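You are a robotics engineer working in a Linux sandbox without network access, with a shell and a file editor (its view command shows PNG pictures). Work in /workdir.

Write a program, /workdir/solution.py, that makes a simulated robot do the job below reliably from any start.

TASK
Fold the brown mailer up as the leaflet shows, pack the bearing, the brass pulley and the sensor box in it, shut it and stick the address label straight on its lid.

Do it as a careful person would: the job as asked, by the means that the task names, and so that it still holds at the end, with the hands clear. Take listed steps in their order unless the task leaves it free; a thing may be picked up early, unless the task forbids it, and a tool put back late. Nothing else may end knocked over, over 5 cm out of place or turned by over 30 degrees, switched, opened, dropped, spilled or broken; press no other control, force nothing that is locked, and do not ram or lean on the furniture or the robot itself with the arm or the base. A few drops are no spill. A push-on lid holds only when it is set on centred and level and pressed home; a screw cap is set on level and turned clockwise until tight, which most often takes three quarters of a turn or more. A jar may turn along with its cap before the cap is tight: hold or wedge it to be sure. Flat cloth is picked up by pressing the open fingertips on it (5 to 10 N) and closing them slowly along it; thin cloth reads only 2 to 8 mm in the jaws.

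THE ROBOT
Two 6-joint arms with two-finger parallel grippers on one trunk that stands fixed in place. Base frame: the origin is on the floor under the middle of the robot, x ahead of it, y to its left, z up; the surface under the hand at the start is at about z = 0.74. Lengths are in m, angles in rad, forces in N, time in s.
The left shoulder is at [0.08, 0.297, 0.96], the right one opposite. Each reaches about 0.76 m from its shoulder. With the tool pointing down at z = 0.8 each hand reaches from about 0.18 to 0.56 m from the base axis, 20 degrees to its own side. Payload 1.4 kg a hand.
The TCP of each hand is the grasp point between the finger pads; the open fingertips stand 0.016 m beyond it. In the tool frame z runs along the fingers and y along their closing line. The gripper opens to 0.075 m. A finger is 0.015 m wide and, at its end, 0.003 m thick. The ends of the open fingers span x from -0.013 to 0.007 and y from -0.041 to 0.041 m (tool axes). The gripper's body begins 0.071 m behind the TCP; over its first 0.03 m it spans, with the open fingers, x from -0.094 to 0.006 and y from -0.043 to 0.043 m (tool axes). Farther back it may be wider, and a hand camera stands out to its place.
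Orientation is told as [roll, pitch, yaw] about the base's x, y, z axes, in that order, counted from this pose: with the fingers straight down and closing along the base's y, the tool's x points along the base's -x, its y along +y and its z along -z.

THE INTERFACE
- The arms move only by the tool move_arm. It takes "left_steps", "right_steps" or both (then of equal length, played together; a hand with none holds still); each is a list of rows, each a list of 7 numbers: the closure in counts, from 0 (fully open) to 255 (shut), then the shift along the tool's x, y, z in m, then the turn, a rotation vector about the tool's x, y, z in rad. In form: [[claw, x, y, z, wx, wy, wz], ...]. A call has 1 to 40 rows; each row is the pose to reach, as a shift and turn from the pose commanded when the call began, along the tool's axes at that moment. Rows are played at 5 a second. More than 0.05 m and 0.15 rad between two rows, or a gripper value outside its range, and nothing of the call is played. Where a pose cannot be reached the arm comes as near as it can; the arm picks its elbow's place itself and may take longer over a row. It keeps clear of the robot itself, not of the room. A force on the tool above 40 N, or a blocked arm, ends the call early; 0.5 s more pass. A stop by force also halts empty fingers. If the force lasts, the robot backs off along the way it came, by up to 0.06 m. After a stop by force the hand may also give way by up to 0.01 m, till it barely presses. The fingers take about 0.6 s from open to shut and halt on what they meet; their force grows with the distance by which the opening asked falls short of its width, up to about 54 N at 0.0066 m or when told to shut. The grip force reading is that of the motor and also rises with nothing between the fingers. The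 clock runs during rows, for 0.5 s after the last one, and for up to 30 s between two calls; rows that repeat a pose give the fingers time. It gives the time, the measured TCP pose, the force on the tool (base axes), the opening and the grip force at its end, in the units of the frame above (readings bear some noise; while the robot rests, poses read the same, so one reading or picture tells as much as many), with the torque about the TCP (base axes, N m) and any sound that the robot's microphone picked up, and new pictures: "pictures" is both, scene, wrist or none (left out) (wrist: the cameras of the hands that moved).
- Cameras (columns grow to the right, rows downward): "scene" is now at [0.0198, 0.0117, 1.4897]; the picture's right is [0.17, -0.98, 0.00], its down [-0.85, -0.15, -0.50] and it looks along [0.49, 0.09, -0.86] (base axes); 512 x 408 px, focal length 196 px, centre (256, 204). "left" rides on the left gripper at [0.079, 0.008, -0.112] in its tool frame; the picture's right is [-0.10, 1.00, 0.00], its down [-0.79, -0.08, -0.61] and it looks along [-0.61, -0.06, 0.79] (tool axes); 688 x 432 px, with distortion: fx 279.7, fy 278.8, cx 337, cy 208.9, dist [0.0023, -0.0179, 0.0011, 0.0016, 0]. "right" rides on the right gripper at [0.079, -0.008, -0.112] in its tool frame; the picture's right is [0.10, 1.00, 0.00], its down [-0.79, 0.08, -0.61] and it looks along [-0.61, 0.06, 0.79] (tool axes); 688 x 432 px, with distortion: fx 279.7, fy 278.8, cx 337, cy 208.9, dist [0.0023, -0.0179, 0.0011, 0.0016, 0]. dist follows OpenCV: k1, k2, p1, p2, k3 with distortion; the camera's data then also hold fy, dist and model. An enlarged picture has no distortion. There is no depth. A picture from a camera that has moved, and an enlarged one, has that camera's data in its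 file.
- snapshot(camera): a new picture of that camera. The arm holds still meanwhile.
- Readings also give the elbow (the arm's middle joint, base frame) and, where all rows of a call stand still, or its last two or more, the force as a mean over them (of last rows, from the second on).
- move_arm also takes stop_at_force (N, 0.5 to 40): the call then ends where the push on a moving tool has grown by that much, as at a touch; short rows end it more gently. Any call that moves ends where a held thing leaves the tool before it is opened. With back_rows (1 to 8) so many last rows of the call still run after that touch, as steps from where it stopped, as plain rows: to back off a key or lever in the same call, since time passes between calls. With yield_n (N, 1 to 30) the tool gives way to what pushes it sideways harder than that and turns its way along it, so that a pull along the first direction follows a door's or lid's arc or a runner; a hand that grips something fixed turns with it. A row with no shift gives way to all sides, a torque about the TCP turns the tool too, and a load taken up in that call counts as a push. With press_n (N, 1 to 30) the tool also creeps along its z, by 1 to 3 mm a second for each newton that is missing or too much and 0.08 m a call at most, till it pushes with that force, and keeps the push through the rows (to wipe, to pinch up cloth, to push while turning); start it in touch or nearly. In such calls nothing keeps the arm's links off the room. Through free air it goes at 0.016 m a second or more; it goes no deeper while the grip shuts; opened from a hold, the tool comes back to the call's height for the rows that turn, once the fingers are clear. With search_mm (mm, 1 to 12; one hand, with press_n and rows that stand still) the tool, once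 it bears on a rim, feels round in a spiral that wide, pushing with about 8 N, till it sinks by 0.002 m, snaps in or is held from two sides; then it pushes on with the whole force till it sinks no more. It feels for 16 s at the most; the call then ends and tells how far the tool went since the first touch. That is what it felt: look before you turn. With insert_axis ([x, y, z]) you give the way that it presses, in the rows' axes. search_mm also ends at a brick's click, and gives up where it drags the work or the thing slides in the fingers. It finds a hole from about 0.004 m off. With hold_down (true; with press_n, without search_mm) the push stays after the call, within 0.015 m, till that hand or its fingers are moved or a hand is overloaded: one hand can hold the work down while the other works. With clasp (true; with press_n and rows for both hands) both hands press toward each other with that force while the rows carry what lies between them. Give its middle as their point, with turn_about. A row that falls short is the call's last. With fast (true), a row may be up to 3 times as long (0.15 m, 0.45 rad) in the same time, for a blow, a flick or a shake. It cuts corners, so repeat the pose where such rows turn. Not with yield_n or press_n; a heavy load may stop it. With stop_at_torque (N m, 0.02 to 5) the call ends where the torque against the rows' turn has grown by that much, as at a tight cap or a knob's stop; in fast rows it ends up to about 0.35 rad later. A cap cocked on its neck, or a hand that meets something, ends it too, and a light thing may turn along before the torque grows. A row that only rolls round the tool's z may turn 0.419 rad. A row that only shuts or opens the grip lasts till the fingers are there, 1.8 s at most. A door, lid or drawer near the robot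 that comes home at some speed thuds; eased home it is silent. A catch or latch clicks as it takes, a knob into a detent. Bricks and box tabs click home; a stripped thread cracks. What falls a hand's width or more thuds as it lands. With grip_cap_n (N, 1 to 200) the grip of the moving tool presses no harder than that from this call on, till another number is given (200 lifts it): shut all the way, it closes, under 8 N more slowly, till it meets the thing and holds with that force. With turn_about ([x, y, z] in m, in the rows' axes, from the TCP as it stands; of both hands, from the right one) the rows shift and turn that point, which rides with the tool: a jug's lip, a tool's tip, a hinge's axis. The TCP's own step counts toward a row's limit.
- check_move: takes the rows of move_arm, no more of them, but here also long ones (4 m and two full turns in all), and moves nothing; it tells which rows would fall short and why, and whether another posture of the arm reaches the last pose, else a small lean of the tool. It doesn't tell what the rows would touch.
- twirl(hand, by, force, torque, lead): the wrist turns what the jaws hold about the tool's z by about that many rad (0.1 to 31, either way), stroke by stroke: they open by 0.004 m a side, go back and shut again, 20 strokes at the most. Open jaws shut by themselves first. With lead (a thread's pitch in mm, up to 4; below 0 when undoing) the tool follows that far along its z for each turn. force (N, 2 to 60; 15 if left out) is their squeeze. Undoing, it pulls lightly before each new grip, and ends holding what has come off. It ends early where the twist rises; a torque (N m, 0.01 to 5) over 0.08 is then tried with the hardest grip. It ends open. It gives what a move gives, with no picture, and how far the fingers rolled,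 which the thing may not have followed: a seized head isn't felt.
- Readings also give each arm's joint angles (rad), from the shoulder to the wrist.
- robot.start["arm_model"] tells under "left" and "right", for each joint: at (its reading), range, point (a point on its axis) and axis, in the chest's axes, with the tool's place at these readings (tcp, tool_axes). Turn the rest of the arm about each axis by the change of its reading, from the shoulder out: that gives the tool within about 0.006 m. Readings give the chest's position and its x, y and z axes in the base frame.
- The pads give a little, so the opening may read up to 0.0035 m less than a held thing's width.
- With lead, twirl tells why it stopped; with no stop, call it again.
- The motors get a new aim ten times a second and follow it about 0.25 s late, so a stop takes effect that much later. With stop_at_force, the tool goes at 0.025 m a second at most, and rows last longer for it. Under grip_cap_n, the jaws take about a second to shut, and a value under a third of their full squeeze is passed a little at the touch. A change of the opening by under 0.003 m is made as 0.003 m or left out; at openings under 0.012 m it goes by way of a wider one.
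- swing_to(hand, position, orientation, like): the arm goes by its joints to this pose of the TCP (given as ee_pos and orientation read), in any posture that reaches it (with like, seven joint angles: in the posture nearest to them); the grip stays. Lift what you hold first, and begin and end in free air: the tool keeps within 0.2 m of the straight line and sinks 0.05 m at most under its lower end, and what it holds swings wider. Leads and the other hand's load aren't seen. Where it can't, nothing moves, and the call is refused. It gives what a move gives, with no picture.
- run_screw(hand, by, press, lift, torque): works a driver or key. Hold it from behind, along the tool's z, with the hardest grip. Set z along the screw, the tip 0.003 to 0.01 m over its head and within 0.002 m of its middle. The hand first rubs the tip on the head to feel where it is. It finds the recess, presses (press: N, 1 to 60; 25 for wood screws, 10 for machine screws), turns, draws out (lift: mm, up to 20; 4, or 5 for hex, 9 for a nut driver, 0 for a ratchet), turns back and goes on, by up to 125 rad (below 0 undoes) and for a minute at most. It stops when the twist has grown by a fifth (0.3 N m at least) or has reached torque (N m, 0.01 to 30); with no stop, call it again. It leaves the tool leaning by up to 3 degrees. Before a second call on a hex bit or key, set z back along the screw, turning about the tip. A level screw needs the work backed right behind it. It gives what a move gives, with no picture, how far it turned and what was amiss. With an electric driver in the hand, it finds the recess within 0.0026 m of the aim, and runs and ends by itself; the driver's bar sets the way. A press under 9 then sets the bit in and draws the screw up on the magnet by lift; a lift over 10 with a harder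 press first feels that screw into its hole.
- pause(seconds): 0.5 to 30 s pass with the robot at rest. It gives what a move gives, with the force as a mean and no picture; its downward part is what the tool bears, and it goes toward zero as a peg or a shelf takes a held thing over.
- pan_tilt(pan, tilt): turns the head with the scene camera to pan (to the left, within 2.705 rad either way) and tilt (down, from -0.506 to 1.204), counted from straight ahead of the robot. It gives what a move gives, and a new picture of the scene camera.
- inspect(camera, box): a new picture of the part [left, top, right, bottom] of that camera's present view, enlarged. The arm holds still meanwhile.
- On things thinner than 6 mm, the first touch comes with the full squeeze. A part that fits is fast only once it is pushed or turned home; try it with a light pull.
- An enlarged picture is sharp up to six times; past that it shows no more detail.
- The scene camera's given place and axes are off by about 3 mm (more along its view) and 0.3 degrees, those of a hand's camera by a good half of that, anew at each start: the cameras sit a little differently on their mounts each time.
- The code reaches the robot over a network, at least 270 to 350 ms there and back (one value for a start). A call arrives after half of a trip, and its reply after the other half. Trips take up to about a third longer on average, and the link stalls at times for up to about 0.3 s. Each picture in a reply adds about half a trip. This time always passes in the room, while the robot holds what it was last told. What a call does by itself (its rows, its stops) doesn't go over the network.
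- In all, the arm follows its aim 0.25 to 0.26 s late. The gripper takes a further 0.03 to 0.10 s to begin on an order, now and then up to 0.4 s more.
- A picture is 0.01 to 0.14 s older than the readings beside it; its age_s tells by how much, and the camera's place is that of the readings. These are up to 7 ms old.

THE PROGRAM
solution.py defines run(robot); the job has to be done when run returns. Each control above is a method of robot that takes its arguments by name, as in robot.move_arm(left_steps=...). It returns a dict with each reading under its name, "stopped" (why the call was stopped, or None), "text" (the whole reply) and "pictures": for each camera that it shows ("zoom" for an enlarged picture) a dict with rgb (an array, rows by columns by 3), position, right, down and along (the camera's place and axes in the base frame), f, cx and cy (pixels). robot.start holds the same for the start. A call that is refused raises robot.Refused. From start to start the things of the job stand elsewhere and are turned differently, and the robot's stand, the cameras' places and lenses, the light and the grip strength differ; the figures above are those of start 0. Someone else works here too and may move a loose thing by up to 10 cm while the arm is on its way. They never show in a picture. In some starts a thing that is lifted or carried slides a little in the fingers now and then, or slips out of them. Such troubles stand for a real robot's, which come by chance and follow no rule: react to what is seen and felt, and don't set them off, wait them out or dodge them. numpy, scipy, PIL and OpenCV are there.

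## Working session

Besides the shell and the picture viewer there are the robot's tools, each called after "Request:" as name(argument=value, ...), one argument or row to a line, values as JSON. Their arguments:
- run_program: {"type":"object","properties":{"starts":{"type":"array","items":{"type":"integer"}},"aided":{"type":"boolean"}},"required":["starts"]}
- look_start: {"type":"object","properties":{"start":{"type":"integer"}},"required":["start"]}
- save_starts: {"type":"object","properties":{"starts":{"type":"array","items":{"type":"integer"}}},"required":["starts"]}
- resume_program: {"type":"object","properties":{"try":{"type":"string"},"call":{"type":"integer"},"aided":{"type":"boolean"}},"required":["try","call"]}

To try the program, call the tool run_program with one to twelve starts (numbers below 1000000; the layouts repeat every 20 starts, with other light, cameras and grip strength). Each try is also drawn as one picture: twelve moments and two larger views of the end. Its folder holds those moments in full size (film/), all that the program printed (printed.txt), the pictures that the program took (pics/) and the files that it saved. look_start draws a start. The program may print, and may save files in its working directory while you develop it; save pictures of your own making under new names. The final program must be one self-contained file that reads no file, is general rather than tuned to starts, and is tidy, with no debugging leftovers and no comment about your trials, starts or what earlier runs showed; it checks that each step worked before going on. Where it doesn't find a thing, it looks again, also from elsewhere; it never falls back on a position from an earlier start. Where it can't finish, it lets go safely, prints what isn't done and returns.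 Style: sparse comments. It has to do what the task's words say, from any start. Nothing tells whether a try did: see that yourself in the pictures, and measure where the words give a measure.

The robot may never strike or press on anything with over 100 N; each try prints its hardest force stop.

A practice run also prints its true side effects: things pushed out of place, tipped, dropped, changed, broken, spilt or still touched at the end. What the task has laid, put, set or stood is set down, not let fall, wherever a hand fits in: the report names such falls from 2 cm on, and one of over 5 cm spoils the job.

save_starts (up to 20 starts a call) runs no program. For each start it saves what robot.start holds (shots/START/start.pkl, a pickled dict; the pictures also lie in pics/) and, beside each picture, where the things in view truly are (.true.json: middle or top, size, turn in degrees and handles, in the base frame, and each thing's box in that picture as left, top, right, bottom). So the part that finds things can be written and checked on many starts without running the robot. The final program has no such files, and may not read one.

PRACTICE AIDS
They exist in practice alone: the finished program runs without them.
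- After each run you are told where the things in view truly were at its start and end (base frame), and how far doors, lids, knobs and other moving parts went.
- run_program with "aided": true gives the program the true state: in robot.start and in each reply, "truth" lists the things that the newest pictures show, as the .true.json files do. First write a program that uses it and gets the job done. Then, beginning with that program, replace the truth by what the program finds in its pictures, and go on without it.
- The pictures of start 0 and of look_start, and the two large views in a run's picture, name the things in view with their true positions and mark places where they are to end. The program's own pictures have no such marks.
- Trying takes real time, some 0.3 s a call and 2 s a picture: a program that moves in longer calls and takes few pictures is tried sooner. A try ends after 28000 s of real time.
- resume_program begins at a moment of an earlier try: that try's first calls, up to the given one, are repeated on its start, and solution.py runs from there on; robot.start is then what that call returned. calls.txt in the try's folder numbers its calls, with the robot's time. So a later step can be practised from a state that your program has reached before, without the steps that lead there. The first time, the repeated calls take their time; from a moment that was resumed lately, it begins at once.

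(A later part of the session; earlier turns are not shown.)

```bash
cd /workdir; cat src/e_job.py
```

```text
# ---------------------------------------------------------------- the job

STANDING = {'front': 76, 'back': 86}
FORMED = {'front': 90, 'back': 89, 'front ear': 90, 'back ear': 90, 'outer': 90, 'top': 90, 'inner': 90}
SURE = {'bearing': 0.68, 'pulley': 0.73, 'sensor box': 0.68, 'label': 0.75}


class Job(Folder):
    def __init__(self, robot):
        super().__init__(Arms(robot), None)
        self.robot, self.cal = robot, Calibration(self.arms)
        self.folds, self.things, self.slack = {}, {}, 0.0

    def travel(self, ends, height=0.11, **options):
        solids = self.solids(*SHAPES) + self.standing() if 'label' in self.things else []
        self.arms.go({h: route(h, self.arms.aim[h], a, height, solids) + [a] for h, a in ends.items()}, 0.047, 0.143, **options)
        self.arms.reseat(*ends)

    def solids(self, *but):
        label = self.things['label']
        return [self.leaflet, Solid(label.at(0, 31), label.yaw, (60, 70), 0, 76)] + [
            self.things[name] for name in SHAPES if name in self.things and name not in but]

    # ---- looking

    def look(self, *free, guesses=({},)):
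        """Finds the mailer again, trying each guess at its folds; gives the share of its outline that was seen."""
        view = self.eye.zoom(self.box.at(0, 30, 20), 0.24)

        def fit(guess):
            box = search_mailer(view, self.box, guess, 0.11, 30)
            folds = scan_folds(view, box, guess, free)
            if any(abs(folds[name] - guess.get(name, 0)) > 15 for name in free):
                box = search_mailer(view, self.box, folds, 0.11, 30)
                folds = scan_folds(view, box, folds, free)
            return fit_mailer(view, box, folds, free)

        box, folds, seen = max((fit({**self.folds, **guess}) for guess in guesses), key=lambda f: f[2])
        self.note_look(box, folds, seen, free)
        if seen > 0.25:
            self.box, self.folds = box, folds
        return seen

    def seek(self, view, name, centre, reach, packed=False):
        turning = name not in ('bearing', 'pulley')
        place = spot(view, name, centre, reach, 0.002, np.arange(0, 360, 10 if turning else 360) * DEG, packed)[1]
        score, place = spot(view, name, place.centre, 0.008, 0.0007, place.yaw + (np.arange(-7, 8) * DEG if turning else np.zeros(1)), packed)
        return score, Part(name, place.centre, place.yaw) if name in SHAPES else place

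    def search(self, names):
        """The best matches for these things on the table; one near the thing's last place is trusted more."""
        best = dict.fromkeys(names, (0, None))
        for name in self.things.keys() & names:
            centre = self.things[name].centre
            score, place = self.seek(self.eye.zoom(centre, 0.1), name, centre, 0.02)
            best[name] = score + 0.1, place
        for x, y, radius in ((0.45, 0.24, 0.29), (0.45, -0.26, 0.29), (0.33, 0.25, 0.2), (0.6, 0.25, 0.2), (0.45, 0, 0.2), (0.42, 0.47, 0.2)):
            missing = [name for name in names if best[name][0] < SURE[name] + 0.06]
            if missing:
                view = self.eye.zoom(np.array([x, y, TABLE]), radius)
            for name in missing:
                best[name] = max(best[name], self.seek(view, name, np.array([x, y]), radius), key=lambda b: b[0])
        return best

    def find(self, *names):
        """Finds these things, if need be with the hands swung farther out of the way."""
        best = self.search(names)
        if any(best[name][0] < SURE[name] for name in names):
            self.travel(WIDE, 0.2)
            best = self.search(names)
            self.travel(PARK, 0.2)
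        for name, (score, place) in best.items():
            self.note_thing(name, score, place)
            if score < SURE[name] - 0.05:
                raise Failed(f'the {name} cannot be found')
            self.things[name] = place

    def survey(self):
        self.travel(PARK, 0.2)
        self.eye = Eye(self.robot)
        wide = self.eye.wide
        self.find_mailer()
        foot = find_leaflet(wide)
        self.leaflet = Solid(foot.at(0, 40), foot.yaw, (195, 40), 0, 300)
        self.front = table_edge(wide, np.array([0.42, 0, TABLE]), -X)[0]
        self.left = table_edge(wide, np.array([0.42, 0.3, TABLE]), Y)[1]
        self.find(*SURE)

    def calibrate(self, poses):
        """Shows the flat blank to both hand cameras; the pictures count only if it has stayed where it was."""
        A, box, shots = self.arms, self.box, []
        x, y = np.clip(box.at(0, 50)[:2], (0.33, -0.1), (0.41, 0.1))
        for dx, dy, z, yaw, lean in poses:
            aims = {h: Aim([x + dx, y + dy * s, TABLE + z], tool(-yaw * DEG * s, Y * s, lean * DEG), OPEN) for h, s in SIDE.items()}
            A.go({h: [a] for h, a in aims.items()}, 0.045, pictures='wrist')
            views = {h: View(A.reply['pictures'][h]) for h in HANDS}
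            shots += [(self.cal.mount(h, view), view) for h, view in views.items()]
        self.watch_blank()
        if np.linalg.norm(self.box.at(0, 200) - box.at(0, 200)) + np.linalg.norm(self.box.centre - box.centre) < 0.006:
            for shot in shots:
                self.cal.add(*shot, box)
            A.aim = {h: Aim(*A.pose(h), OPEN) for h in HANDS}

    def measure_arms(self):
        usual = [(0, 0.10, 0.13, 20, 9), (0, 0.13, 0.12, 70, 0), (-0.03, 0.11, 0.15, 45, 9)]
        other = [(0.02, 0.10, 0.15, 30, 0), (-0.03, 0.14, 0.13, 60, 9), (-0.04, 0.09, 0.12, 5, 9)]
        for poses in (usual, other, usual):
            self.calibrate(poses)
            if min(map(self.cal.count, HANDS)) >= 2:
                return
        raise Failed('the hand cameras do not see the flat mailer')

    # ---- making room

    def choose_places(self):
        """Where the mailer is to lie for each run of steps, and what that leaves of the table."""
        F, fixed = Folder, self.solids(*SHAPES)
        sides = {h: [(F.ears, h), (F.upright, h), (F.side_top, h), (F.side_wall, h), (F.side_down, h)] for h in HANDS}
        self.walls = Rehearsal({}, 0.075, (F.front_wall, 'right'), (F.front_over, 'right'), (F.back_wall, 'right'))
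        runs = {'walls': (self.walls, 0.36, 0.03, (0, -8, 8, 16, 24)),
                'right': (Rehearsal(STANDING, 0.085, (F.steady, 'left'), *sides['right']), 0.405, 0.03, (0,)),
                'left': (Rehearsal(STANDING, 0.085, (F.hold_side, 'right'), *sides['left']), 0.405, -0.01, (0,))}
        self.places, self.space = {}, {}
        for name, (run, *near) in runs.items():
            self.places[name], self.space[name] = run.best_place(*near, fixed, self.front, self.arms)
        self.places['lid'] = Box((0.41, 0.015), -90 * DEG)
        goal = self.places['walls'].at(*MIDDLE)
        self.pivot = max((goal + d for d in grid(0.08, 0.01).reshape(-1, 3) if (goal + d)[0] > self.front + 0.1),
                         key=lambda p: min(SWEEP + 0.01, *(s.beside(p) for s in fixed)) - np.linalg.norm(p - goal) / 10)
        path = self.blank_path(wrap(self.places['walls'].yaw - self.box.yaw), True)
        self.busy = np.vstack([moved(self.places[name], runs[name][0].cloud) for name in runs]
                              + [moved(box, rim_points({})) for box in path])

    def packing_room(self, name, parts):
        """The room for taking this part as packing needs it, with those that are packed later still there."""
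        box, part, order = self.places['lid'], parts[name], list(PACKING)
        solids = [parts[other] for other in order[order.index(name) + 1:] if other in parts] + self.solids(*SHAPES)
        space = part.grips(solids + [Solid(box.at(0, 15), box.yaw, (140, 75), 0, 260)], PACKING[name][:1])[0][0]
        return min(space, part.centre[1] - box.centre[1] - 0.2, part.distance(self.busy) - 0.015)

    def parking_spot(self, name, grip, stay):
        """A part's place out of the way, and the grip's yaw there."""
        others, options = self.solids(name), []
        for x, y in itertools.product(np.arange(max(0.3, self.front + 0.05), 0.57, 0.02), np.arange(0.3, min(self.left - 0.055, 0.47), 0.02)):
            part = Part(name, (x, y))
            free = min(min(s.beside(part.centre) for s in others) - 0.06, part.distance(self.busy) - 0.015)
            options.append((min(free, 0.025) - abs(x - {'bearing': 0.38, 'pulley': 0.44, 'sensor box': 0.5}[name]) / 15 - y / 25, x, y))
        best = (-np.inf, None, None)
        for _, x, y in sorted(options, reverse=True)[:25]:
            yaws = np.array([0, 20, -20, 45, -45, 90, -90, 180, 160, 200]) * DEG
            space, yaw = max((min(0.012, room('left', Part(name, (x, y)).grip(yaw, *grip[1:]), others)) - k / 1e4, yaw) for k, yaw in enumerate(yaws))
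            parts = {**stay, name: Part(name, (x, y), yaw)}
            best = max(best, (min([space] + [self.packing_room(n, parts) for n in parts]), parts[name], yaw), key=lambda b: b[0])
            if best[0] > 0.009:
                break
        return best[1:]

    def choose_grip(self, name, leans, askew=False):
        """The best grip on the part that the robot's body allows, and its room; if there is none, the room is below zero."""
        part, solids = self.things[name], self.solids(name) + self.standing()
        options = part.grips(solids, leans, askew)
        for space, grip in options[:12]:
            ends = [part.grip(*grip, z) for z in (0.055, 0)]
            if space > min(options[0][0], 0) - 0.003 and not self.arms.blocked('left', route('left', self.arms.aim['left'], ends[0], 0.055, solids) + ends):
                return space, grip
        return -1, options[0][1]

    def fetch(self, name, leans, askew=False):
        """Takes the part with the left hand and lifts it; gives the grip."""
        A, h, stayed = self.arms, 'left', False
        for _ in range(6):
            part = self.things[name]
            space, (yaw, *grip) = self.choose_grip(name, leans, askew)
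            self.travel({h: part.grip(yaw, *grip, 0.055), 'right': PARK['right']}, 0.055)
            A.settle(h, within=0.003, tries=1)
            score, seen = self.seek(self.cal.correct(h, View(self.robot.snapshot(camera=h)['pictures'][h])), name, part.centre, 0.035)
            self.note_thing(name, score, seen, 'space %.0f grip %s' % (space * 1000, np.round([yaw / DEG, *grip], 2)))
            turned = 0 if part.round else wrap(seen.yaw - part.yaw, np.pi)
            sure = score > 0.45 and np.linalg.norm(seen.centre - part.centre) < 0.018 and abs(turned) < 0.2
            if sure or stayed:
                a = seen.grip(yaw + turned, *grip) if sure else part.grip(yaw, *grip)
                A.go({h: [a.but(Z * 0.032)]})
                A.settle(h, tries=1)
                A.go({h: [a]}, step=0.012)
                A.settle(h, tries=1)
                A.go({h: [a.but(gap=0)] * 7}, grip_cap_n=40 if part.round else 25)
                self.note('shut', h)
                A.go({h: [a.but(Z * 0.036, gap=0)]}, step=0.012)
                A.settle(h, within=0.003)
                self.note('lifted', h)
                if self.holds(part):
                    return (yaw, *grip)
                A.go({h: [a.but(Z * 0.004, gap=0)] + [a.but(Z * 0.004)] * 3 + [a.but(Z * 0.06)]}, step=0.015)
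            self.travel({h: PARK[h]})
            self.find(name)
            stayed = np.linalg.norm(self.things[name].centre - part.centre) < 0.005
        raise Failed(f'the {name} cannot be picked up')

    def holds(self, part):
        return -0.008 < self.arms.gap('left') - part.width < 0.004

    def standing(self):
        box, lid = Solid(self.box.centre, self.box.yaw, (90, 55), 0, 57), Solid(self.box.at(0, 53), self.box.yaw, (122, 4), 0, 210)
        return [] if self.folds.get('back', 0) < 45 else [box] if self.folds.get('lid', 0) > 60 else [box, lid]

    def park(self, name, stay):
        """Sets a part aside where packing can take it."""
        A, h = self.arms, 'left'
        grip = self.fetch(name, (15, 0, 28, 42, 52, -12, -25), True)
        part, yaw = self.parking_spot(name, grip, stay)

        def at(z, gap=0):
            return part.grip(yaw, *grip[1:3], gap, z * MM)

        self.travel({h: at(36)}, 0.04, resume=0)
        A.settle(h, within=0.003, tries=1)
        held, wide = self.holds(part), min(OPEN, part.width + 0.02)
        self.note('parked %s %s' % (np.round(part.centre[:2], 2), held), h)
        A.go({h: [at(z) for z in (25, 14, 8, 4, 0, -3, -6, -6)] + [at(-3, wide)] * 4 + [at(20, wide), at(55, wide)]})
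        self.things[name] = part

    def clear_table(self):
        for _ in range(4):
            parts = {name: self.things[name] for name in PACKING}
            stay = {name: part for name, part in parts.items() if self.packing_room(name, parts) > 0.004}
            if len(stay) == len(parts):
                return
            while len(stay) < len(parts):
                name = max((n for n in parts if n not in stay), key=lambda n: min(0.008, parts[n].grips(self.solids(n), (15, 42, -25))[0][0]) + parts[n].centre[1] / 100)
                self.park(name, stay)
                stay[name] = self.things[name]
            self.watch_blank()
            self.find(*PACKING)
            if all(np.linalg.norm(self.things[name].centre - stay[name].centre) < 0.015 for name in stay):
                return

    def blank_path(self, turn, last):
        """Places of the blank as it is turned by this much, and taken to where it is folded if that is the last turn."""
        goal = self.places['walls']
        stops = [self.box]
        if abs(turn) > 20 * DEG or not last:
            stops += [Box(self.pivot - Box((0, 0), yaw).at(*MIDDLE), yaw) for yaw in self.box.yaw + turn * np.array([0.1, 0.9 if last else 1])]
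        stops += [Box(goal.centre, self.box.yaw + turn)] if last else []
        path = [self.box]
        for a, b in zip(stops, stops[1:]):
            far = np.linalg.norm(b.at(*MIDDLE) - a.at(*MIDDLE)) + 0.16 * abs(b.yaw - a.yaw)
            path += [between(a, b, t) for t in span(0, 1, 0.06 / (far + 1e-6))[1:]]
        return path

    def best_slide(self):
        """The room, the cage and the path for the next slide of the blank; a large turn may be made in parts."""
        turn, best = wrap(self.places['walls'].yaw - self.box.yaw), (-np.inf, None, None)
        for part in [turn] + [np.sign(turn) * a * DEG for a in (95, 70, 45, 20, 0) if a * DEG < abs(turn) - 0.2]:
            path = self.blank_path(part, part == turn)
            if best[0] < 0.008 and (abs(part) > 0.3 or part == turn or np.linalg.norm(self.pivot - self.box.at(*MIDDLE)) > 0.05):
                best = max(best, (*best_cage(path, self.solids(), self.front), path), key=lambda b: b[0])
        return best

    def slide_blank(self):
        """Cages the blank between two fingertips and slides it toward its place."""
        A, (score, cage, path) = self.arms, self.best_slide()
        if cage is None:
            raise Failed('the flat mailer cannot be slid into place')
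        self.note('cage %.0f turn %.0f of %.0f %s' % (score * 1000, (path[-1].yaw - path[0].yaw) / DEG, wrap(self.places['walls'].yaw - self.box.yaw) / DEG, [(c[0][0][:2], c[1]) for c in cage.values()]))
< truncated lines 267-298 >
...earch_mailer(self.eye.zoom(np.array([0.42, 0, TABLE]), 0.6), Box((0.42, 0), 0), {}, 0.3, 180)
            if self.look() > 0.25:
                self.eye.gauge(self.box)
                if self.look() > 0.4:
                    return
            self.travel(hands, 0.2)
        raise Failed('the flat mailer cannot be found')

    def watch_blank(self):
        self.travel(PARK)
        if self.look() < 0.4:
            self.find_mailer()

    def in_place(self, slack):
        goal = self.places['walls']
        if np.linalg.norm(self.box.centre - goal.centre) > 0.035 or abs(wrap(self.box.yaw - goal.yaw)) > 10 * DEG:
            return False
        space = min(self.walls.clearance(self.box, self.solids(), self.front), self.walls.freedom(self.box, self.arms))
        self.note('space %.0f' % (space * 1000))
        return space > min(0.008, self.space['walls'] - 0.003) - slack * MM

    def place_blank(self, slack=0):
        for attempt in range(9):
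            if self.in_place(slack + 1.8 * attempt):
                self.slack = max(self.slack, slack + 1.8 * attempt)
                return
            self.slide_blank()
            self.watch_blank()
        raise Failed('the flat mailer cannot be slid into place')

    def refine_arms(self):
        """Measures the arms once more, low down where they are to work."""
        shots = len(self.cal.shots)
        for _ in range(2):
            if len(self.cal.shots) == shots:
                self.calibrate([(-0.02, 0.10, 0.07, 5, 9), (-0.04, 0.13, 0.05, 50, 22), (0.02, 0.14, 0.06, 80, 8)])
                self.place_blank(self.slack + 2)

    # ---- folding

    def stand_aside(self, *hands):
        self.arms.go({h: self.clear(h, 0.02) + [self.aside(h)] for h in hands})
        self.arms.reseat(*hands)

    def raise_front(self):
        h = 'right'
        self.travel({h: self.aside(h) for h in HANDS})
        for _ in range(8):
            if self.look('front', 'right front ear') < 0.4 or self.folds['front'] < 12 and not self.in_place(self.slack + 7):
                self.folds = {}
                self.watch_blank()
                self.place_blank(self.slack)
                self.travel({h: self.aside(h) for h in HANDS})
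                continue
            if self.folds['front'] > 55:
                self.folds['front'] = 74
                return
            if self.folds['front'] < 12:
                self.front_wall(h, self.folds['right front ear'] < 22)
                self.folds.update({'front': 25, 'right front ear': 28})
            else:
                self.front_over(h)
                self.folds['front'] = 74
            self.arms.go({h: [self.aside(h)]})
            self.arms.reseat(h)
        raise Failed('the front wall does not stay up')

    def raise_back(self):
        for _ in range(5):
            if self.back_wall('right', self.folds.get('right wing', 0) < 22):
                self.folds.update({'back': 86, 'right wing': 5})
            self.stand_aside(*HANDS)
            self.look('back', 'lid', 'right wing')
            if self.folds['back'] > 65:
                return
        raise Failed('the back wall does not stay up')

    def fold_ears(self, h):
        self.ears(h)
        self.folds.update({f'{h} front ear': 88, f'{h} back ear': 88})
        self.stand_aside(h)
        if f'{OTHER[h]} outer' not in self.folds:
            self.look('back', 'lid', f'{h} wing')
            self.upright(h)
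            self.stand_aside(h)
        self.look('back', 'lid', f'{h} wing')

    def fold_side(self, h):
        for thrust, lower in ((5.5, 0), (6.5, 3), (5, 6), (7.5, 3), (6, 9), (8.5, 6), (6.5, 12), (7.5, 9)):
            self.side_top(h, thrust, lower, self.folds.get(f'{h} top', 0))
            self.folds.update({f'{h} top': 60, f'{h} inner': 2})
            self.look(f'{h} top')
            if self.folds[f'{h} top'] > 47:
                break
        else:
            raise Failed('a side wall cannot be turned up')
        standing, panels = False, (f'{h} outer', f'{h} top', f'{h} inner')
        for lower in (0, 2, 3.5, 1, 5, 2):
            latched = (standing or self.side_wall(h, lower)) and self.side_down(h)
            self.stand_aside(h)
            guesses = [(88, 90, 85)] if latched else [(75, 75, 75), (35, 65, 5), (3, 65, 5)]
            self.look(f'{h} outer', 'back', 'lid', guesses=[dict(zip(panels, guess)) for guess in guesses])
            standing = self.folds[f'{h} outer'] > 68
            if standing and latched:
                self.folds.update(dict.fromkeys(panels, 90))
                return
        raise Failed('a side wall does not latch')

    def take_front(self):
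        for _ in range(4):
            if self.steady('left', self.places['right']):
                self.folds['front'] = 88
                self.look('back', 'lid')
                return
            self.let_go('left')
            self.look('front', 'back', 'lid')
        raise Failed('the front wall cannot be gripped')

    def change_hands(self):
        self.let_go('left')
        self.look('back', 'lid')
        self.hold_side('right', self.places['left'])
        self.look('back', 'lid')

    def set_for_packing(self):
        self.stand_aside('left')
        self.hold_side('right', self.places['lid'])
        self.let_go('right')
        self.folds.update(FORMED)
        self.look('back', 'lid', 'left outer', 'right outer')

    # ---- packing

    def stow(self, name):
        """Takes the held part into the mailer and sets it down there; False if it has slipped on the way."""
        A, h, part = self.arms, 'left', self.things[name]
        lean, entry, *path, end = PACKING[name]

        def at(place, z, gap=0):
            return Part(name, self.box.at(*place)).grip(self.box.yaw + np.pi / 2, lean, 0, gap, CARD + z * MM)

        self.travel({h: at((-215, entry[1] - 18), 34)}, 0.04, resume=0)
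        self.note('beside', h)
        if not self.holds(part):
            return False
        self.look('lid')
        A.go({h: [at((-170, entry[1] - 18), 74), at((entry[0] - 20, entry[1] - 14), 74), at(entry, 66)]}, step=0.025, resume=0)
        A.settle(h)
        self.note('over', h)
        if not self.holds(part):
            return False
        A.go({h: [at(entry, 12)]}, step=0.012)
        A.settle(h)
        A.go({h: [at(place, 12) for place in (*path, end, end)]}, step=0.008)
        self.note('there', h)
        A.go({h: [at(end, z) for z in (7, 3, 0, -3, -5, -5)]})
        self.note('down', h)
        wide = part.width + 0.008
        way = [at(end, -4, wide)] * 4 + [at(end, 14, wide), at((end[0] * 0.7, end[1] - 14), 40, wide), at((end[0] * 0.6, min(end[1], 0) - 30), 80, wide)]
        A.go({h: way}, step=0.015)
        return True

    def in_mailer(self, place):
        return (abs((place.centre - self.box.centre) @ self.box.R)[:2] < (0.075, 0.045)).all()

    def packed(self, name, centre, reach, least):
        score, place = self.seek(self.eye.zoom(self.box.at(0, 0, 20), 0.12), name, centre, reach, True)
        self.note_thing(name, score, place, 'at %s' % np.round((place.centre - self.box.centre) @ self.box.R / MM)[:2])
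        return score > least and self.in_mailer(place)

    def pack(self, name):
        lean, *_, end = PACKING[name]
        for _ in range(4):
            if self.choose_grip(name, [lean])[0] < -0.001:
                self.park(name, {other: self.things[other] for other in PACKING if other in self.things and other != name})
                self.travel(PARK)
                self.find(name)
            self.fetch(name, [lean])
            kept = self.stow(name)
            self.travel({'left': PARK['left']}, 0.07)
            self.look('lid')
            if kept and self.packed(name, self.box.at(*end), 0.02, 0.38):
                break
            try:
                self.find(name)
            except Failed:
                if kept or self.packed(name, self.box.centre, 0.06, 0.46):
                    break
                raise
            if self.in_mailer(self.things[name]):
                break
        else:
            raise Failed(f'the {name} cannot be packed')
        del self.things[name]

    # ---- the lid and the label

    def fold_wings(self):
        self.travel({h: self.aside(h) for h in HANDS})
        self.hold_lid('left')
        self.note('lid held', 'left')
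        for _ in range(3):
            self.first_wing('right')
            self.folds.update({'right wing': 85, 'lid': 0})
            self.look('right wing')
            if self.folds['right wing'] > 45:
                break
        self.last_wing('left')

    def lid_angle(self, h):
        """Looks at the lid from the side with a hand camera."""
        a = self.aim(h, (170, -10, 85), (90, 30, 0), 75)
        self.arms.go({h: [a.but(Z * 0.05), a, a]}, pictures='wrist')
        view = self.cal.correct(h, View(self.arms.reply['pictures'][h]))
        folds = scan_folds(view, self.box, self.folds, ['lid'])
        box, folds, seen = fit_mailer(view, self.box, folds, ['lid'])
        self.note_look(box, folds, seen, ['lid'])
        return folds['lid']

    def close_lid(self):
        h = 'right'
        self.shut(h)
        self.folds.update({'lid': 90, 'flap': 90, 'left wing': 90, 'right wing': 90})
        for least in (86, 80, 78):
            self.stand_aside(h)
            self.look()
            if self.lid_angle(h) >= least:
                return
            self.stand_aside(h)
            self.press_lid(h)
        raise Failed('the lid does not stay shut')

    def take_label(self):
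        A, h = self.arms, 'right'

        def at(slope, back=0.0):
            a = on_label(label.at(0, -28, 74.5), label.v, slope, 28)
            return a.but(-a.R[:, 2] * back)

        label = None
        for _ in range(3):
            self.travel(PARK)
            self.find('label')
            stayed, label = label and np.linalg.norm(label.centre - self.things['label'].centre) < 0.003, self.things['label']
            solids = self.standing() + [self.leaflet, Solid(label.at(0, 47), label.yaw, (60, 54), 0, 75)]
            slope = max(range(10, 46, 5), key=lambda t: min(0.006, room(h, at(t), solids), room(h, at(t, 0.035), solids)) - abs(t - 20) / 1e4)
            self.note('slope %d room %.0f' % (slope, 1000 * room(h, at(slope, 0.035), solids)))
            self.travel({h: at(slope, 0.035)}, 0.1)
            A.settle(h)
            score, seen = self.seek(self.eye.zoom(label.centre, 0.1), 'label', label.centre, 0.012)
            self.note_thing('label', score, seen)
            if stayed or score > 0.5 and np.linalg.norm(seen.centre - label.centre) < 0.004:
                break
        A.go({h: [at(slope)]}, step=0.012)
        A.settle(h)
        self.note('at label', h)
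        held = at(slope).but(gap=0)
        A.go({h: [held] * 6}, grip_cap_n=20)
        A.go({h: [held.but(Z * 0.015)]}, step=0.005)
        A.go({h: [held.but(Z * 0.06 - label.v * 0.02)]}, step=0.01)
        self.note('label up', h)

    def lay_label(self):
        """Lays the label's far end on the lid, pins it there and draws the fingers off; False if the jaws came empty."""
        A, h, o, way = self.arms, 'right', 'left', self.box.v
        far = self.box.at(18, 41, 54)

        def at(slope, gap=0, back=0):
            a = on_label(far + 0.069 * (np.sin(slope * DEG) * Z - np.cos(slope * DEG) * way) - way * back * MM, way, 24, gap)
            return a.but(-a.R[:, 1] * gap * MM / 2)

        self.travel({h: at(29).but(Z * 0.04)}, 0.12)
        A.go({h: [at(29).but(Z * 0.014)]})
        A.settle(h)
        view = self.eye.zoom(self.box.at(0, 0, 54), 0.1)
        bare = np.percentile(view.plan(view.brown, self.box.at(18, 24, 75), 0.008, 0.002), 25)
        self.note('bare %.2f' % bare)
        if bare > 0.6:
            return False
        A.go({h: [at(29), at(20), at(12), at(12)]}, step=0.005)
        self.note('label down', h)
        pin = self.aim(o, (-18, 22, 54), (90, 33, -5))
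        self.travel({o: self.aim(o, (170, 45, 130), (90, 33, -5))})
        A.go({o: [pin.but(Z * z * MM) for z in (60, 22, 11, 7, 3.5, 0)] + [pin.but(push=-Z * f) for f in (1, 2, 4, 10)]})
        A.go({h: [at(12, 12)] * 4 + [at(12, 12, 40)]}, step=0.005)
        self.note('label free', h, o)
        A.go({h: [at(12, 12, 45).but(self.box.u * 0.13 + Z * 0.03)]})
        self.travel({h: PARK[h].but(gap=0.012)})
        return True

    def rub_label(self):
        h, way = 'left', []
        for u, vs in ((-18, (22, 0, -16, -30)), (-1, (-30, -10, 12, 34)), (-35, (34, 12, -10, -30))):
            for v in vs:
                a = self.aim(h, (u, v, 54), (90, 30, -5))
                way += [a.but(Z * z * MM) for z in (12, 6, 2)] + [a.but(push=-Z * f) for f in (1.5, 3.5, 6, 0)] + [a.but(Z * 0.012)]
        self.arms.go({h: self.clear(h, 0.012) + way})
        self.travel(PARK)
        self.look()
        score, place = self.seek(self.eye.zoom(self.box.at(0, 0, 54), 0.12), 'stuck label', self.box.centre, 0.06)
        self.note_thing('stuck label', score, place, 'at %s askew %.1f' % (np.round((place.centre - self.box.centre) @ self.box.R / MM)[:2], wrap(place.yaw - self.box.yaw) / DEG))
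        if score < 0.5:
            raise Failed('the label is not seen on the lid')
        if abs(wrap(place.yaw - self.box.yaw, np.pi / 2)) > 8 * DEG:
            raise Failed('the label has stuck askew')

    # ---- the steps

    def lay_out(self):
        self.survey()
        self.measure_arms()
        self.choose_places()
        self.clear_table()
        self.place_blank()
        self.refine_arms()

    def fold_up(self):
        self.raise_front()
        self.raise_back()
        self.take_front()
        self.fold_ears('right')
        self.fold_side('right')
        self.change_hands()
        self.fold_ears('left')
        self.fold_side('left')
        self.set_for_packing()

    def shut_up(self):
        self.fold_wings()
        self.flap('right')
        self.close_lid()

    def stick_label(self):
        self.shove(Box((0.45, 0.02), -90 * DEG))
        self.look()
        for _ in range(3):
            self.take_label()
            if self.lay_label():
                return self.rub_label()
        raise Failed('the label cannot be taken')

    def give_up(self):
        """Sets down a part that is being carried, lets go and draws the hands back."""
        A = self.arms
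        for h in HANDS:
            a = A.aim[h].but(push=0 * Z, twist=0 * Z)
            if a.gap == 0 and A.gap(h) > 0.032:
                A.go({h: [a, a.but(Z * (TABLE - a.p[2]))]}, step=0.005, resume=0, stop_at_force=8)
            a = A.aim[h].but(push=0 * Z, twist=0 * Z)
            wide = a.but(gap=min(OPEN, A.gap(h) + 0.02))
            A.go({h: [a] + [wide] * 4 + [wide.but(-a.R[:, 2] * 0.06)]}, resume=0, grip_cap_n=200)
        self.travel(PARK, 0.22)
```

```bash
cd /workdir; cat src/a_core.py; cat src/x_dbg.py; cat src/f_run.py
```

```text
import contextlib
import copy
import functools
import itertools
import re

import cv2
import numpy as np
from scipy.optimize import least_squares
from scipy.spatial.transform import Rotation

X, Y, Z = np.eye(3)
MM = 0.001
DEG = np.pi / 180
TABLE = 0.74
HANDS = ('left', 'right')
SIDE = {'left': 1, 'right': -1}
OTHER = {'left': 'right', 'right': 'left'}


class Failed(Exception):
    pass


# ---------------------------------------------------------------- geometry

DOWN = np.diag([-1.0, 1.0, -1.0])


def rot(v):
    return Rotation.from_rotvec(v).as_matrix()


def rotvec(R):
    return Rotation.from_matrix(R).as_rotvec()


def unit(v):
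    return np.asarray(v, float) / np.linalg.norm(v)


def units(V):
    return V / (np.linalg.norm(V, axis=-1, keepdims=True) + 1e-12)


def wrap(a, period=2 * np.pi):
    return (a + period / 2) % period - period / 2


def heading(a):
    return np.array([np.cos(a), np.sin(a), 0.0])


def tool(yaw=0.0, lean=None, by=0.0):
    """Fingers down and turned by yaw, then the hand's body leant toward `lean`."""
    R = rot(Z * yaw) @ DOWN
    return R if lean is None else rot(np.cross(Z, unit(lean)) * by) @ R


# ---------------------------------------------------------------- arm model

TIP = 0.016
OPEN = 0.075
WRIST = np.array([-0.044, 0.0, -0.1663 - TIP])
UPPER, FORE, CRANK, HAND = 0.264, 0.2522, 0.2402, 0.074
LIMITS = np.array([[-2.58, 3.02], [-1.536, 2.059], [0.035, 3.054],
                   [-1.536, 1.536], [-1.536, 1.536], [-2.059, 2.059]])
STIFFNESS = np.array([70.0, 75.0, 65.0, 10.0, 10.0, 10.0])


def shoulder(h):
    return np.array([0.06, 0.3 * SIDE[h], 0.96])


def forward(h, q):
    """Fingertip place, tool axes, and each joint's point and axis."""
    f = heading(-SIDE[h] * q[0])
    n = np.array([-f[1], f[0], 0.0])

    def link(a):
        return np.sin(a) * f + np.cos(a) * Z

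    pitch = q[1] + q[2] + q[3]
    s = shoulder(h) + 0.02 * f
    e = s + UPPER * link(q[1])
    w = e + FORE * link(q[1] + q[2] - CRANK)
    p = w + HAND * link(pitch)
    z = np.cos(q[4]) * link(pitch) + np.sin(q[4]) * n
    a = link(pitch - np.pi / 2)
    x = -np.cos(q[5]) * a - np.sin(q[5]) * np.cross(z, a)
    R = np.column_stack([x, np.cross(z, x), z])
    return p - R @ WRIST, R, np.array([shoulder(h), s, e, w, p, p]), np.array([-SIDE[h] * Z, n, n, n, a, z])


def inverse(h, p, R):
    """Joint angles and their least margin to a limit (negative: out of reach)."""
    w = p + R @ WRIST - shoulder(h)
    az = np.arctan2(w[1], w[0])
    f = heading(az)
    z = R[:, 2]
    pitch = np.arctan2(z @ f, z[2]) % (2 * np.pi)
    e = np.sin(pitch) * Z - np.cos(pitch) * f
    a = w @ f - 0.02 - HAND * np.sin(pitch), w[2] - HAND * np.cos(pitch)
    d = np.hypot(*a)
    bend = np.arccos(np.clip((d * d - UPPER ** 2 - FORE ** 2) / (2 * UPPER * FORE), -1, 1))
    lift = np.arctan2(*a) - np.arctan2(FORE * np.sin(bend), UPPER + FORE * np.cos(bend))
    q = np.array([-SIDE[h] * az, lift, bend + CRANK, pitch - lift - bend - CRANK,
                  np.arcsin(np.clip(z[1] * f[0] - z[0] * f[1], -1, 1)),
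                  np.arctan2(R[:, 1] @ e, -R[:, 0] @ e)])
    return q, min((q - LIMITS[:, 0]).min(), (LIMITS[:, 1] - q).min(), 8 * (UPPER + FORE - d))


class Aim:
    """Where the point between the fingertips is to be, with the opening and the push to exert."""

    def __init__(self, p, R, gap, push=(0, 0, 0), twist=(0, 0, 0)):
        self.p, self.R, self.gap = np.array(p, float), R, gap
        self.push, self.twist = np.array(push, float), np.array(twist, float)

    def but(self, shift=0.0, **new):
        a = Aim(**{**vars(self), **new})
        a.p = a.p + shift
        return a

    def toward(self, b, t):
        def mix(u, v):
            return u + (v - u) * t
        return Aim(mix(self.p, b.p), self.R @ rot(rotvec(self.R.T @ b.R) * t), mix(self.gap, b.gap),
                   mix(self.push, b.push), mix(self.twist, b.twist))


class Arms:
    """Moves the soft arms in true coordinates, allowing for joint errors and joint springs."""

    def __init__(self, robot):
        self.robot = robot
        self.reply = robot.start
        self.offset = {h: np.zeros(6) for h in HANDS}
        self.trim = {h: np.zeros(6) for h in HANDS}
        self.shift = np.zeros(3)
        self.sent, self.aim = {}, {}
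        self.clicked, self.unsure = False, set()
        for h in HANDS:
            self.resync(h, self.gap(h))

    def read(self, h):
        R = Rotation.from_euler('xyz', self.reply[h + '_orientation']).as_matrix() @ DOWN
        return np.array(self.reply[h + '_ee_pos']) + TIP * R[:, 2], R

    def joints(self, h):
        return inverse(h, *self.read(h))[0]

    def pose(self, h):
        p, R = forward(h, self.joints(h) + self.offset[h])[:2]
        return p + self.shift, R

    def gap(self, h):
        return self.reply[h + '_finger_gap']

    def force(self, h):
        return np.array(self.reply[h + '_ft_force'])

    def resync(self, h, gap):
        self.sent[h] = self.read(h)
        self.aim[h] = Aim(*self.pose(h), gap)
        self.trim[h] = np.zeros(6)

    def command(self, h, a):
        q = inverse(h, a.p - self.shift, a.R)[0]
        p, _, points, axes = forward(h, q)
        load = np.cross(axes, p - points) @ a.push + axes @ a.twist
        q = q - self.offset[h] + self.trim[h] + load / STIFFNESS
        p, R = forward(h, np.clip(q, LIMITS[:, 0] + 0.01, LIMITS[:, 1] - 0.01))[:2]
        return p, R

    def reseat(self, *hands):
        """Rows count from the last command, which a call cut short leaves in doubt; a swing in free air fixes it anew."""
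        for h in self.unsure & set(hands):
            self.trim[h] = np.zeros(6)
            p, R = self.command(h, self.aim[h])
            with contextlib.suppress(self.robot.Refused):
                self.reply = self.robot.swing_to(hand=h, position=(p - TIP * R[:, 2]).tolist(),
                                                 orientation=Rotation.from_matrix(R @ DOWN).as_euler('xyz').tolist())
                self.sent[h] = p, R
                self.unsure.remove(h)

    def count(self, h, a, b, step, turn):
        was, now = self.command(h, a), self.command(h, b)
        n = max(np.linalg.norm(b.p - a.p) / step, np.linalg.norm(now[0] - was[0]) / 0.04,
                np.linalg.norm(rotvec(was[1].T @ now[1])) / turn, np.linalg.norm(b.push - a.push) / 5)
        return max(1, int(np.ceil(n - 1e-6)))

    def plan(self, ways, step, turn):
        """Rows for each hand; ways with equally many aims keep in step."""
        legs = {h: list(zip([self.aim[h]] + way[:-1], way)) for h, way in ways.items()}
        counts = {h: [self.count(h, a, b, step, turn) for a, b in legs[h]] for h in ways}
        if len(set(map(len, ways.values()))) == 1:
            counts = dict.fromkeys(ways, np.max(list(counts.values()), 0))
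        rows = {h: [] for h in ways}
        for h in ways:
            p, R = self.sent[h]
            for (a, b), n in zip(legs[h], counts[h]):
                for k in range(1, n + 1):
                    c = a.toward(b, k / n)
                    q, Q = self.command(h, c)
                    spin = rotvec(R.T @ Q)
                    far = np.linalg.norm(q - p) + TIP * np.linalg.norm(spin)
                    m = int(max(far / 0.048, np.linalg.norm(spin) / 0.145)) + 1
                    rows[h] += [(c, p + (q - p) * j / m, R @ rot(spin * j / m)) for j in range(1, m + 1)]
                    p, R = q, Q
        return rows

    def steps(self, h, rows):
        p, R = self.sent[h]
        return [[int(round(255 * np.clip(1 - a.gap / OPEN, 0, 1)))] + (R.T @ (q - TIP * Q[:, 2] - p) + TIP * Z).tolist() + rotvec(R.T @ Q).tolist()
                for a, q, Q in rows]

    def blocked(self, h, way):
        """Asks the robot whether its own body is in the way of these aims."""
        rows = self.plan({h: way}, 0.047, 0.143)[h]
        with contextlib.suppress(self.robot.Refused):
            return 'would meet' in self.robot.check_move(**{h + '_steps': self.steps(h, rows[::-1 - len(rows) // 40][::-1])})['text']
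        return False

    def play(self, rows, pictures, options):
        """Sends the rows; returns how many of them were played before a stop, or None if there was none."""
        n = max(map(len, rows.values()))
        for r in rows.values():
            r += r[-1:] * (n - len(r))
        for i in range(0, n, 40):
            steps = {h + '_steps': self.steps(h, r[i:i + 40]) for h, r in rows.items()}
            self.reply = self.robot.move_arm(pictures=pictures if i + 40 >= n else 'none', **steps, **options)
            self.clicked |= 'click' in self.reply['text']
            stop, short = self.reply['stopped'], re.search(r'row (\d+): the arm would meet', self.reply['text'])
            row = re.search(r'row (\d+)', stop or '')
            last = min(n, i + (int(row[1]) if row else int(short[1]) - 1 if short else 40)) - 1
            if last >= 0:
                for h, r in rows.items():
                    self.aim[h], self.sent[h] = r[last][0], r[last][1:]
            if stop or 'short by' in self.reply['text']:
                self.unsure.update(HANDS)
                print('!!', (stop or '')[:90], last, 'of', n, [l[:5] + l[56:220] for l in self.reply['text'].split('\n') if 'short by' in l])  #DBG
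            if stop or short:
                return last
        return None

    def go(self, ways, step=0.035, turn=0.135, pictures='none', resume=2, **options):
        """Plays a list of aims for each hand given; after a stop the pushes are taken up again, a little eased."""
        rows = self.plan(ways, step, turn)
        done = self.play(rows, pictures, options)
        if not self.reply['stopped']:
            return done is None
        hit = [h for h in HANDS if h + ' hand' in self.reply['stopped']]
        was = dict(self.aim)
        for h in HANDS:
            self.resync(h, was[h].gap)
        if not resume:
            return False

        def eased(h, a):
            return a.but(push=a.push * 0.8) if h in hit and np.linalg.norm(a.push) > 9 else a

        again = {h: [was[h].but(push=was[h].push / 5), eased(h, was[h])] for h in HANDS if h in ways or was[h].push.any()}
        for h in again:
            again[h] += [eased(h, a) for a, _, _ in rows[h][done:]] if h in ways else again[h][-1:] * (max(map(len, rows.values())) - done)
        return self.go(again, step, turn, pictures, resume - 1, **options)

    def settle(self, *hands, within=1.2 * MM, tries=2, **options):
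        """Trims away the lag that friction leaves in free air."""
        for _ in range(tries):
            off = [h for h in hands if np.linalg.norm(self.pose(h)[0] - self.aim[h].p) > within]
            if not off:
                return
            for h in off:
                a = self.aim[h]
                lag = inverse(h, a.p - self.shift, a.R)[0] - self.offset[h] - self.joints(h)
                self.trim[h] = np.clip(self.trim[h] + lag, -0.025, 0.025)
            self.go({h: [self.aim[h]] for h in off}, **options)


import sys, time, pickle, glob, os, traceback
sys.stdout = open('log.txt', 'w', buffering=1)
np.set_printoptions(linewidth=200, suppress=True)
T0 = time.time()
DBG = {'truth': {}}
TNAME = {'bearing': 'bearing', 'pulley': 'brass pulley', 'sensor box': 'sensor box', 'label': 'address label', 'stuck label': 'address label'}


def angles(r):
    ab = lambda n: ''.join(w[0] for w in n.replace('brown mailer ', '').split()) if n != 'brown mailer lid' else 'lid'
    o = ' '.join('%s=%s' % (ab(t['name']), round(t['now'], 1) if 0.25 < abs(t['now']) < 5 else round(t['now'])) for t in sorted(r.get('truth', []), key=lambda t: t['name']) if 'now' in t and abs(t['now']) > 1.9)
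    return o


def truepose(r):
    T = {t['name'].replace('brown mailer ', ''): t for t in r.get('truth', [])}
    if 'brown mailer' in T:
        m = T['brown mailer']; a0 = m['yaw'] * DEG
        d = [wrap(np.arctan2(t['axis'][1], t['axis'][0]) - a0, np.pi / 2) for t in r['truth'] if 'axis' in t and abs(t['axis'][2]) < 0.05]
        d = [x for x in d if abs(x) < 0.03]
        return Box(m['centre'], a0 + (np.mean(d) if d else 0))
    a, b = T.get('left outer wall'), T.get('right outer wall')
    if a and b and abs(a['now'] - b['now']) < 5:
        d = np.subtract(b['centre'], a['centre']); return Box(np.add(a['centre'], b['centre']) / 2, np.arctan2(d[1], d[0]))


class Counted:
    def __init__(self, robot):
        self.r, self.n, self.last, self.seen = robot, 0, robot.start, robot.start
        self.start, self.Refused = robot.start, robot.Refused

    def __getattr__(self, name):
        def call(**k):
            self.n += 1
            self.last = getattr(self.r, name)(**k)
            if self.last.get('pictures'): self.seen = self.last
            return self.last
        return call


def I(v): return ' '.join('%d' % round(x) for x in v)


def note(F, tag, *hands, look=None):
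    A = F.arms
    if not isinstance(A, Arms): return
    o = '%3d [%.0f] %s:' % (A.robot.n, A.reply['time_s'], tag)
    for h in hands:
        p, R = A.pose(h); a = A.aim[h]; M = F.axes(h)
        o += ' %s(%s) e(%s) g%.0f F(%s)' % (h[0], I(M.T @ (p - F.box.centre) * 1000), I(M.T @ (p - a.p) * 1000), A.gap(h) * 1000, I(M.T @ A.force(h)))
    if 'click' in A.reply['text']: o += ' CLICK'
    if look is not None and PEEK and any(k in tag for k in PEEK):
        F.eye.zoom(F.box.centre + F.axes(hands[0]) @ [look[0] * 0.5, look[1] * 0.5, 30] * MM, 0.13); o += ' ' + angles(A.robot.last)
    print(o)


def note_look(F, box, folds, seen, free):
    t = truepose(F.robot.seen)
    e = '' if t is None else 'err(%s %.1f)' % (I((box.centre - t.centre)[:2] * 1000), wrap(box.yaw - t.yaw) / DEG)
    print('%3d look (%s %.0f) seen %.2f %s %s | %s' % (F.robot.n, I(box.centre[:2] * 1000), box.yaw / DEG, seen, e, ' '.join('%s=%.0f' % (k, folds[k]) for k in free), angles(F.robot.seen)))


def note_thing(F, name, score, place, more=''):
    for t in F.robot.seen.get('truth', []): DBG['truth'][t['name']] = t
    t = DBG['truth'].get(TNAME[name])
    e = '' if t is None or place is None else 'err(%s%s) tilt %s' % (I((place.centre - t['centre'])[:2] * 1000), ' %.0f' % (wrap(place.yaw - t['yaw'] * DEG) / DEG) if name in ('label', 'sensor box', 'stuck label') else '', t['tilt'])
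    print('%3d %s %.2f (%s) %s %s' % (F.robot.n, name, score, I(place.centre[:2] * 1000), e, more))


Folder.note, Job.note_look, Job.note_thing = note, note_look, note_thing
PEEK = ()


class Pk(pickle.Pickler):
    def persistent_id(self, o):
        if isinstance(o, Counted): return 'ROBOT'
        return o.__name__ if isinstance(o, type) and o.__module__ == Pk.__module__ else None

    def reducer_override(self, o):
        if type(o).__module__ == Pk.__module__ and not isinstance(o, (type, Counted)) and hasattr(o, '__dict__') and not callable(o):
            d = dict(vars(o))
            if isinstance(o, Arms): d['reply'] = None
            if isinstance(o, View): d = {k: v for k, v in d.items() if k not in ('rgb', 'warmth', 'brown')}
            return type(o).__new__, (type(o),), d
        return NotImplemented


class Upk(pickle.Unpickler):
    def persistent_load(self, name):
        return DBG['robot'] if name == 'ROBOT' else globals()[name]


def staged(robot, stages, last=None):
    if ':' in last: last = dict(k.split(':') for k in last.split(',')).get(os.getcwd().split('start')[-1])
    robot = DBG['robot'] = Counted(robot)
    key = lambda r: np.r_[r['time_s'] / 200, r['left_ee_pos'], r['right_ee_pos']]
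    names = [n for n, _ in stages]; k0 = 0
    try:
        if robot.start['time_s'] > 0:
            files = sorted(glob.glob('/workdir/runs/*_%s/state_*.pkl' % os.getcwd().split('_')[-1]), reverse=True)[:120]
            d, st = min(((np.linalg.norm(s[0] - key(robot.start)), s) for s in (Upk(open(f, 'rb')).load() for f in files)), key=lambda x: round(x[0], 4))
            print('resumed', st[1], 'mismatch %.4f' % d)
            _, done, robot.n, F = st
            F.arms.reply = robot.start
            k0 = names.index(done) + 1
        else:
            F = Job(robot)
        for name, fn in stages[k0:names.index(last) + 1 if last else None]:
            fn(F)
            if robot.last is not F.arms.reply: F.arms.reply = robot.pause(seconds=0.5)
            print('== %s: call %d sim %d real %d' % (name, robot.n, F.arms.reply['time_s'], time.time() - T0))
            with open('state_%s.pkl' % name, 'wb') as f: Pk(f).dump((key(F.arms.reply), name, robot.n, F))
    except Failed as e:
        print('FAILED', e)
        F.give_up()
    except Exception:
        print(traceback.format_exc()[-900:])
    robot.pan_tilt(pan=2.5, tilt=-0.5)


def calnote(F):
    x = F.cal.x
    print('cal', [F.cal.count(h) for h in HANDS], np.round(x[:6] / DEG, 1), np.round(x[12:18] / DEG, 1), np.round(x[24:] * 1000, 1))


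def placenote(F):
    print('places', {k: I([*b.centre[:2] * 1000, b.yaw / DEG]) for k, b in F.places.items()}, 'space', I([1000 * s for s in F.space.values()]), 'pivot', I(F.pivot[:2] * 1000), 'leaflet', I([*F.leaflet.at(0, -40)[:2] * 1000, F.leaflet.yaw / DEG]), 'edges', I([F.front * 1000, F.left * 1000]))


STAGES = [('survey', Job.survey), ('cal', lambda F: (F.measure_arms(), calnote(F))), ('plan', lambda F: (F.choose_places(), placenote(F))),
          ('clear', Job.clear_table), ('blank', Job.place_blank), ('cal2', lambda F: (F.refine_arms(), calnote(F))),
          ('front', Job.raise_front), ('back', Job.raise_back), ('take', Job.take_front), ('ears1', lambda F: F.fold_ears('right')), ('side1', lambda F: F.fold_side('right')),
          ('swap', Job.change_hands), ('ears2', lambda F: F.fold_ears('left')), ('side2', lambda F: F.fold_side('left')), ('set', Job.set_for_packing),
          ('bearing', lambda F: F.pack('bearing')), ('pulley', lambda F: F.pack('pulley')), ('sensor', lambda F: F.pack('sensor box')),
          ('wings', Job.fold_wings), ('flap', lambda F: F.flap('right')), ('shut', Job.close_lid),
          ('label', Job.stick_label)]


def run(robot):
    job = Job(robot)
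    steps = {'laying out the blank': job.lay_out, 'folding the mailer up': job.fold_up,
             **{f'packing the {name}': functools.partial(job.pack, name) for name in PACKING},
             'shutting the mailer': job.shut_up, 'sticking the label on': job.stick_label}
    for k, step in enumerate(steps.values()):
        try:
            step()
        except (Failed, robot.Refused, ValueError, cv2.error) as trouble:
            with contextlib.suppress(robot.Refused):
                job.give_up()
            print(f'Stopped: {trouble}. Not done: {", ".join(list(steps)[k:])}.')
            return
    print('The mailer is folded, packed, shut and labelled.')
```

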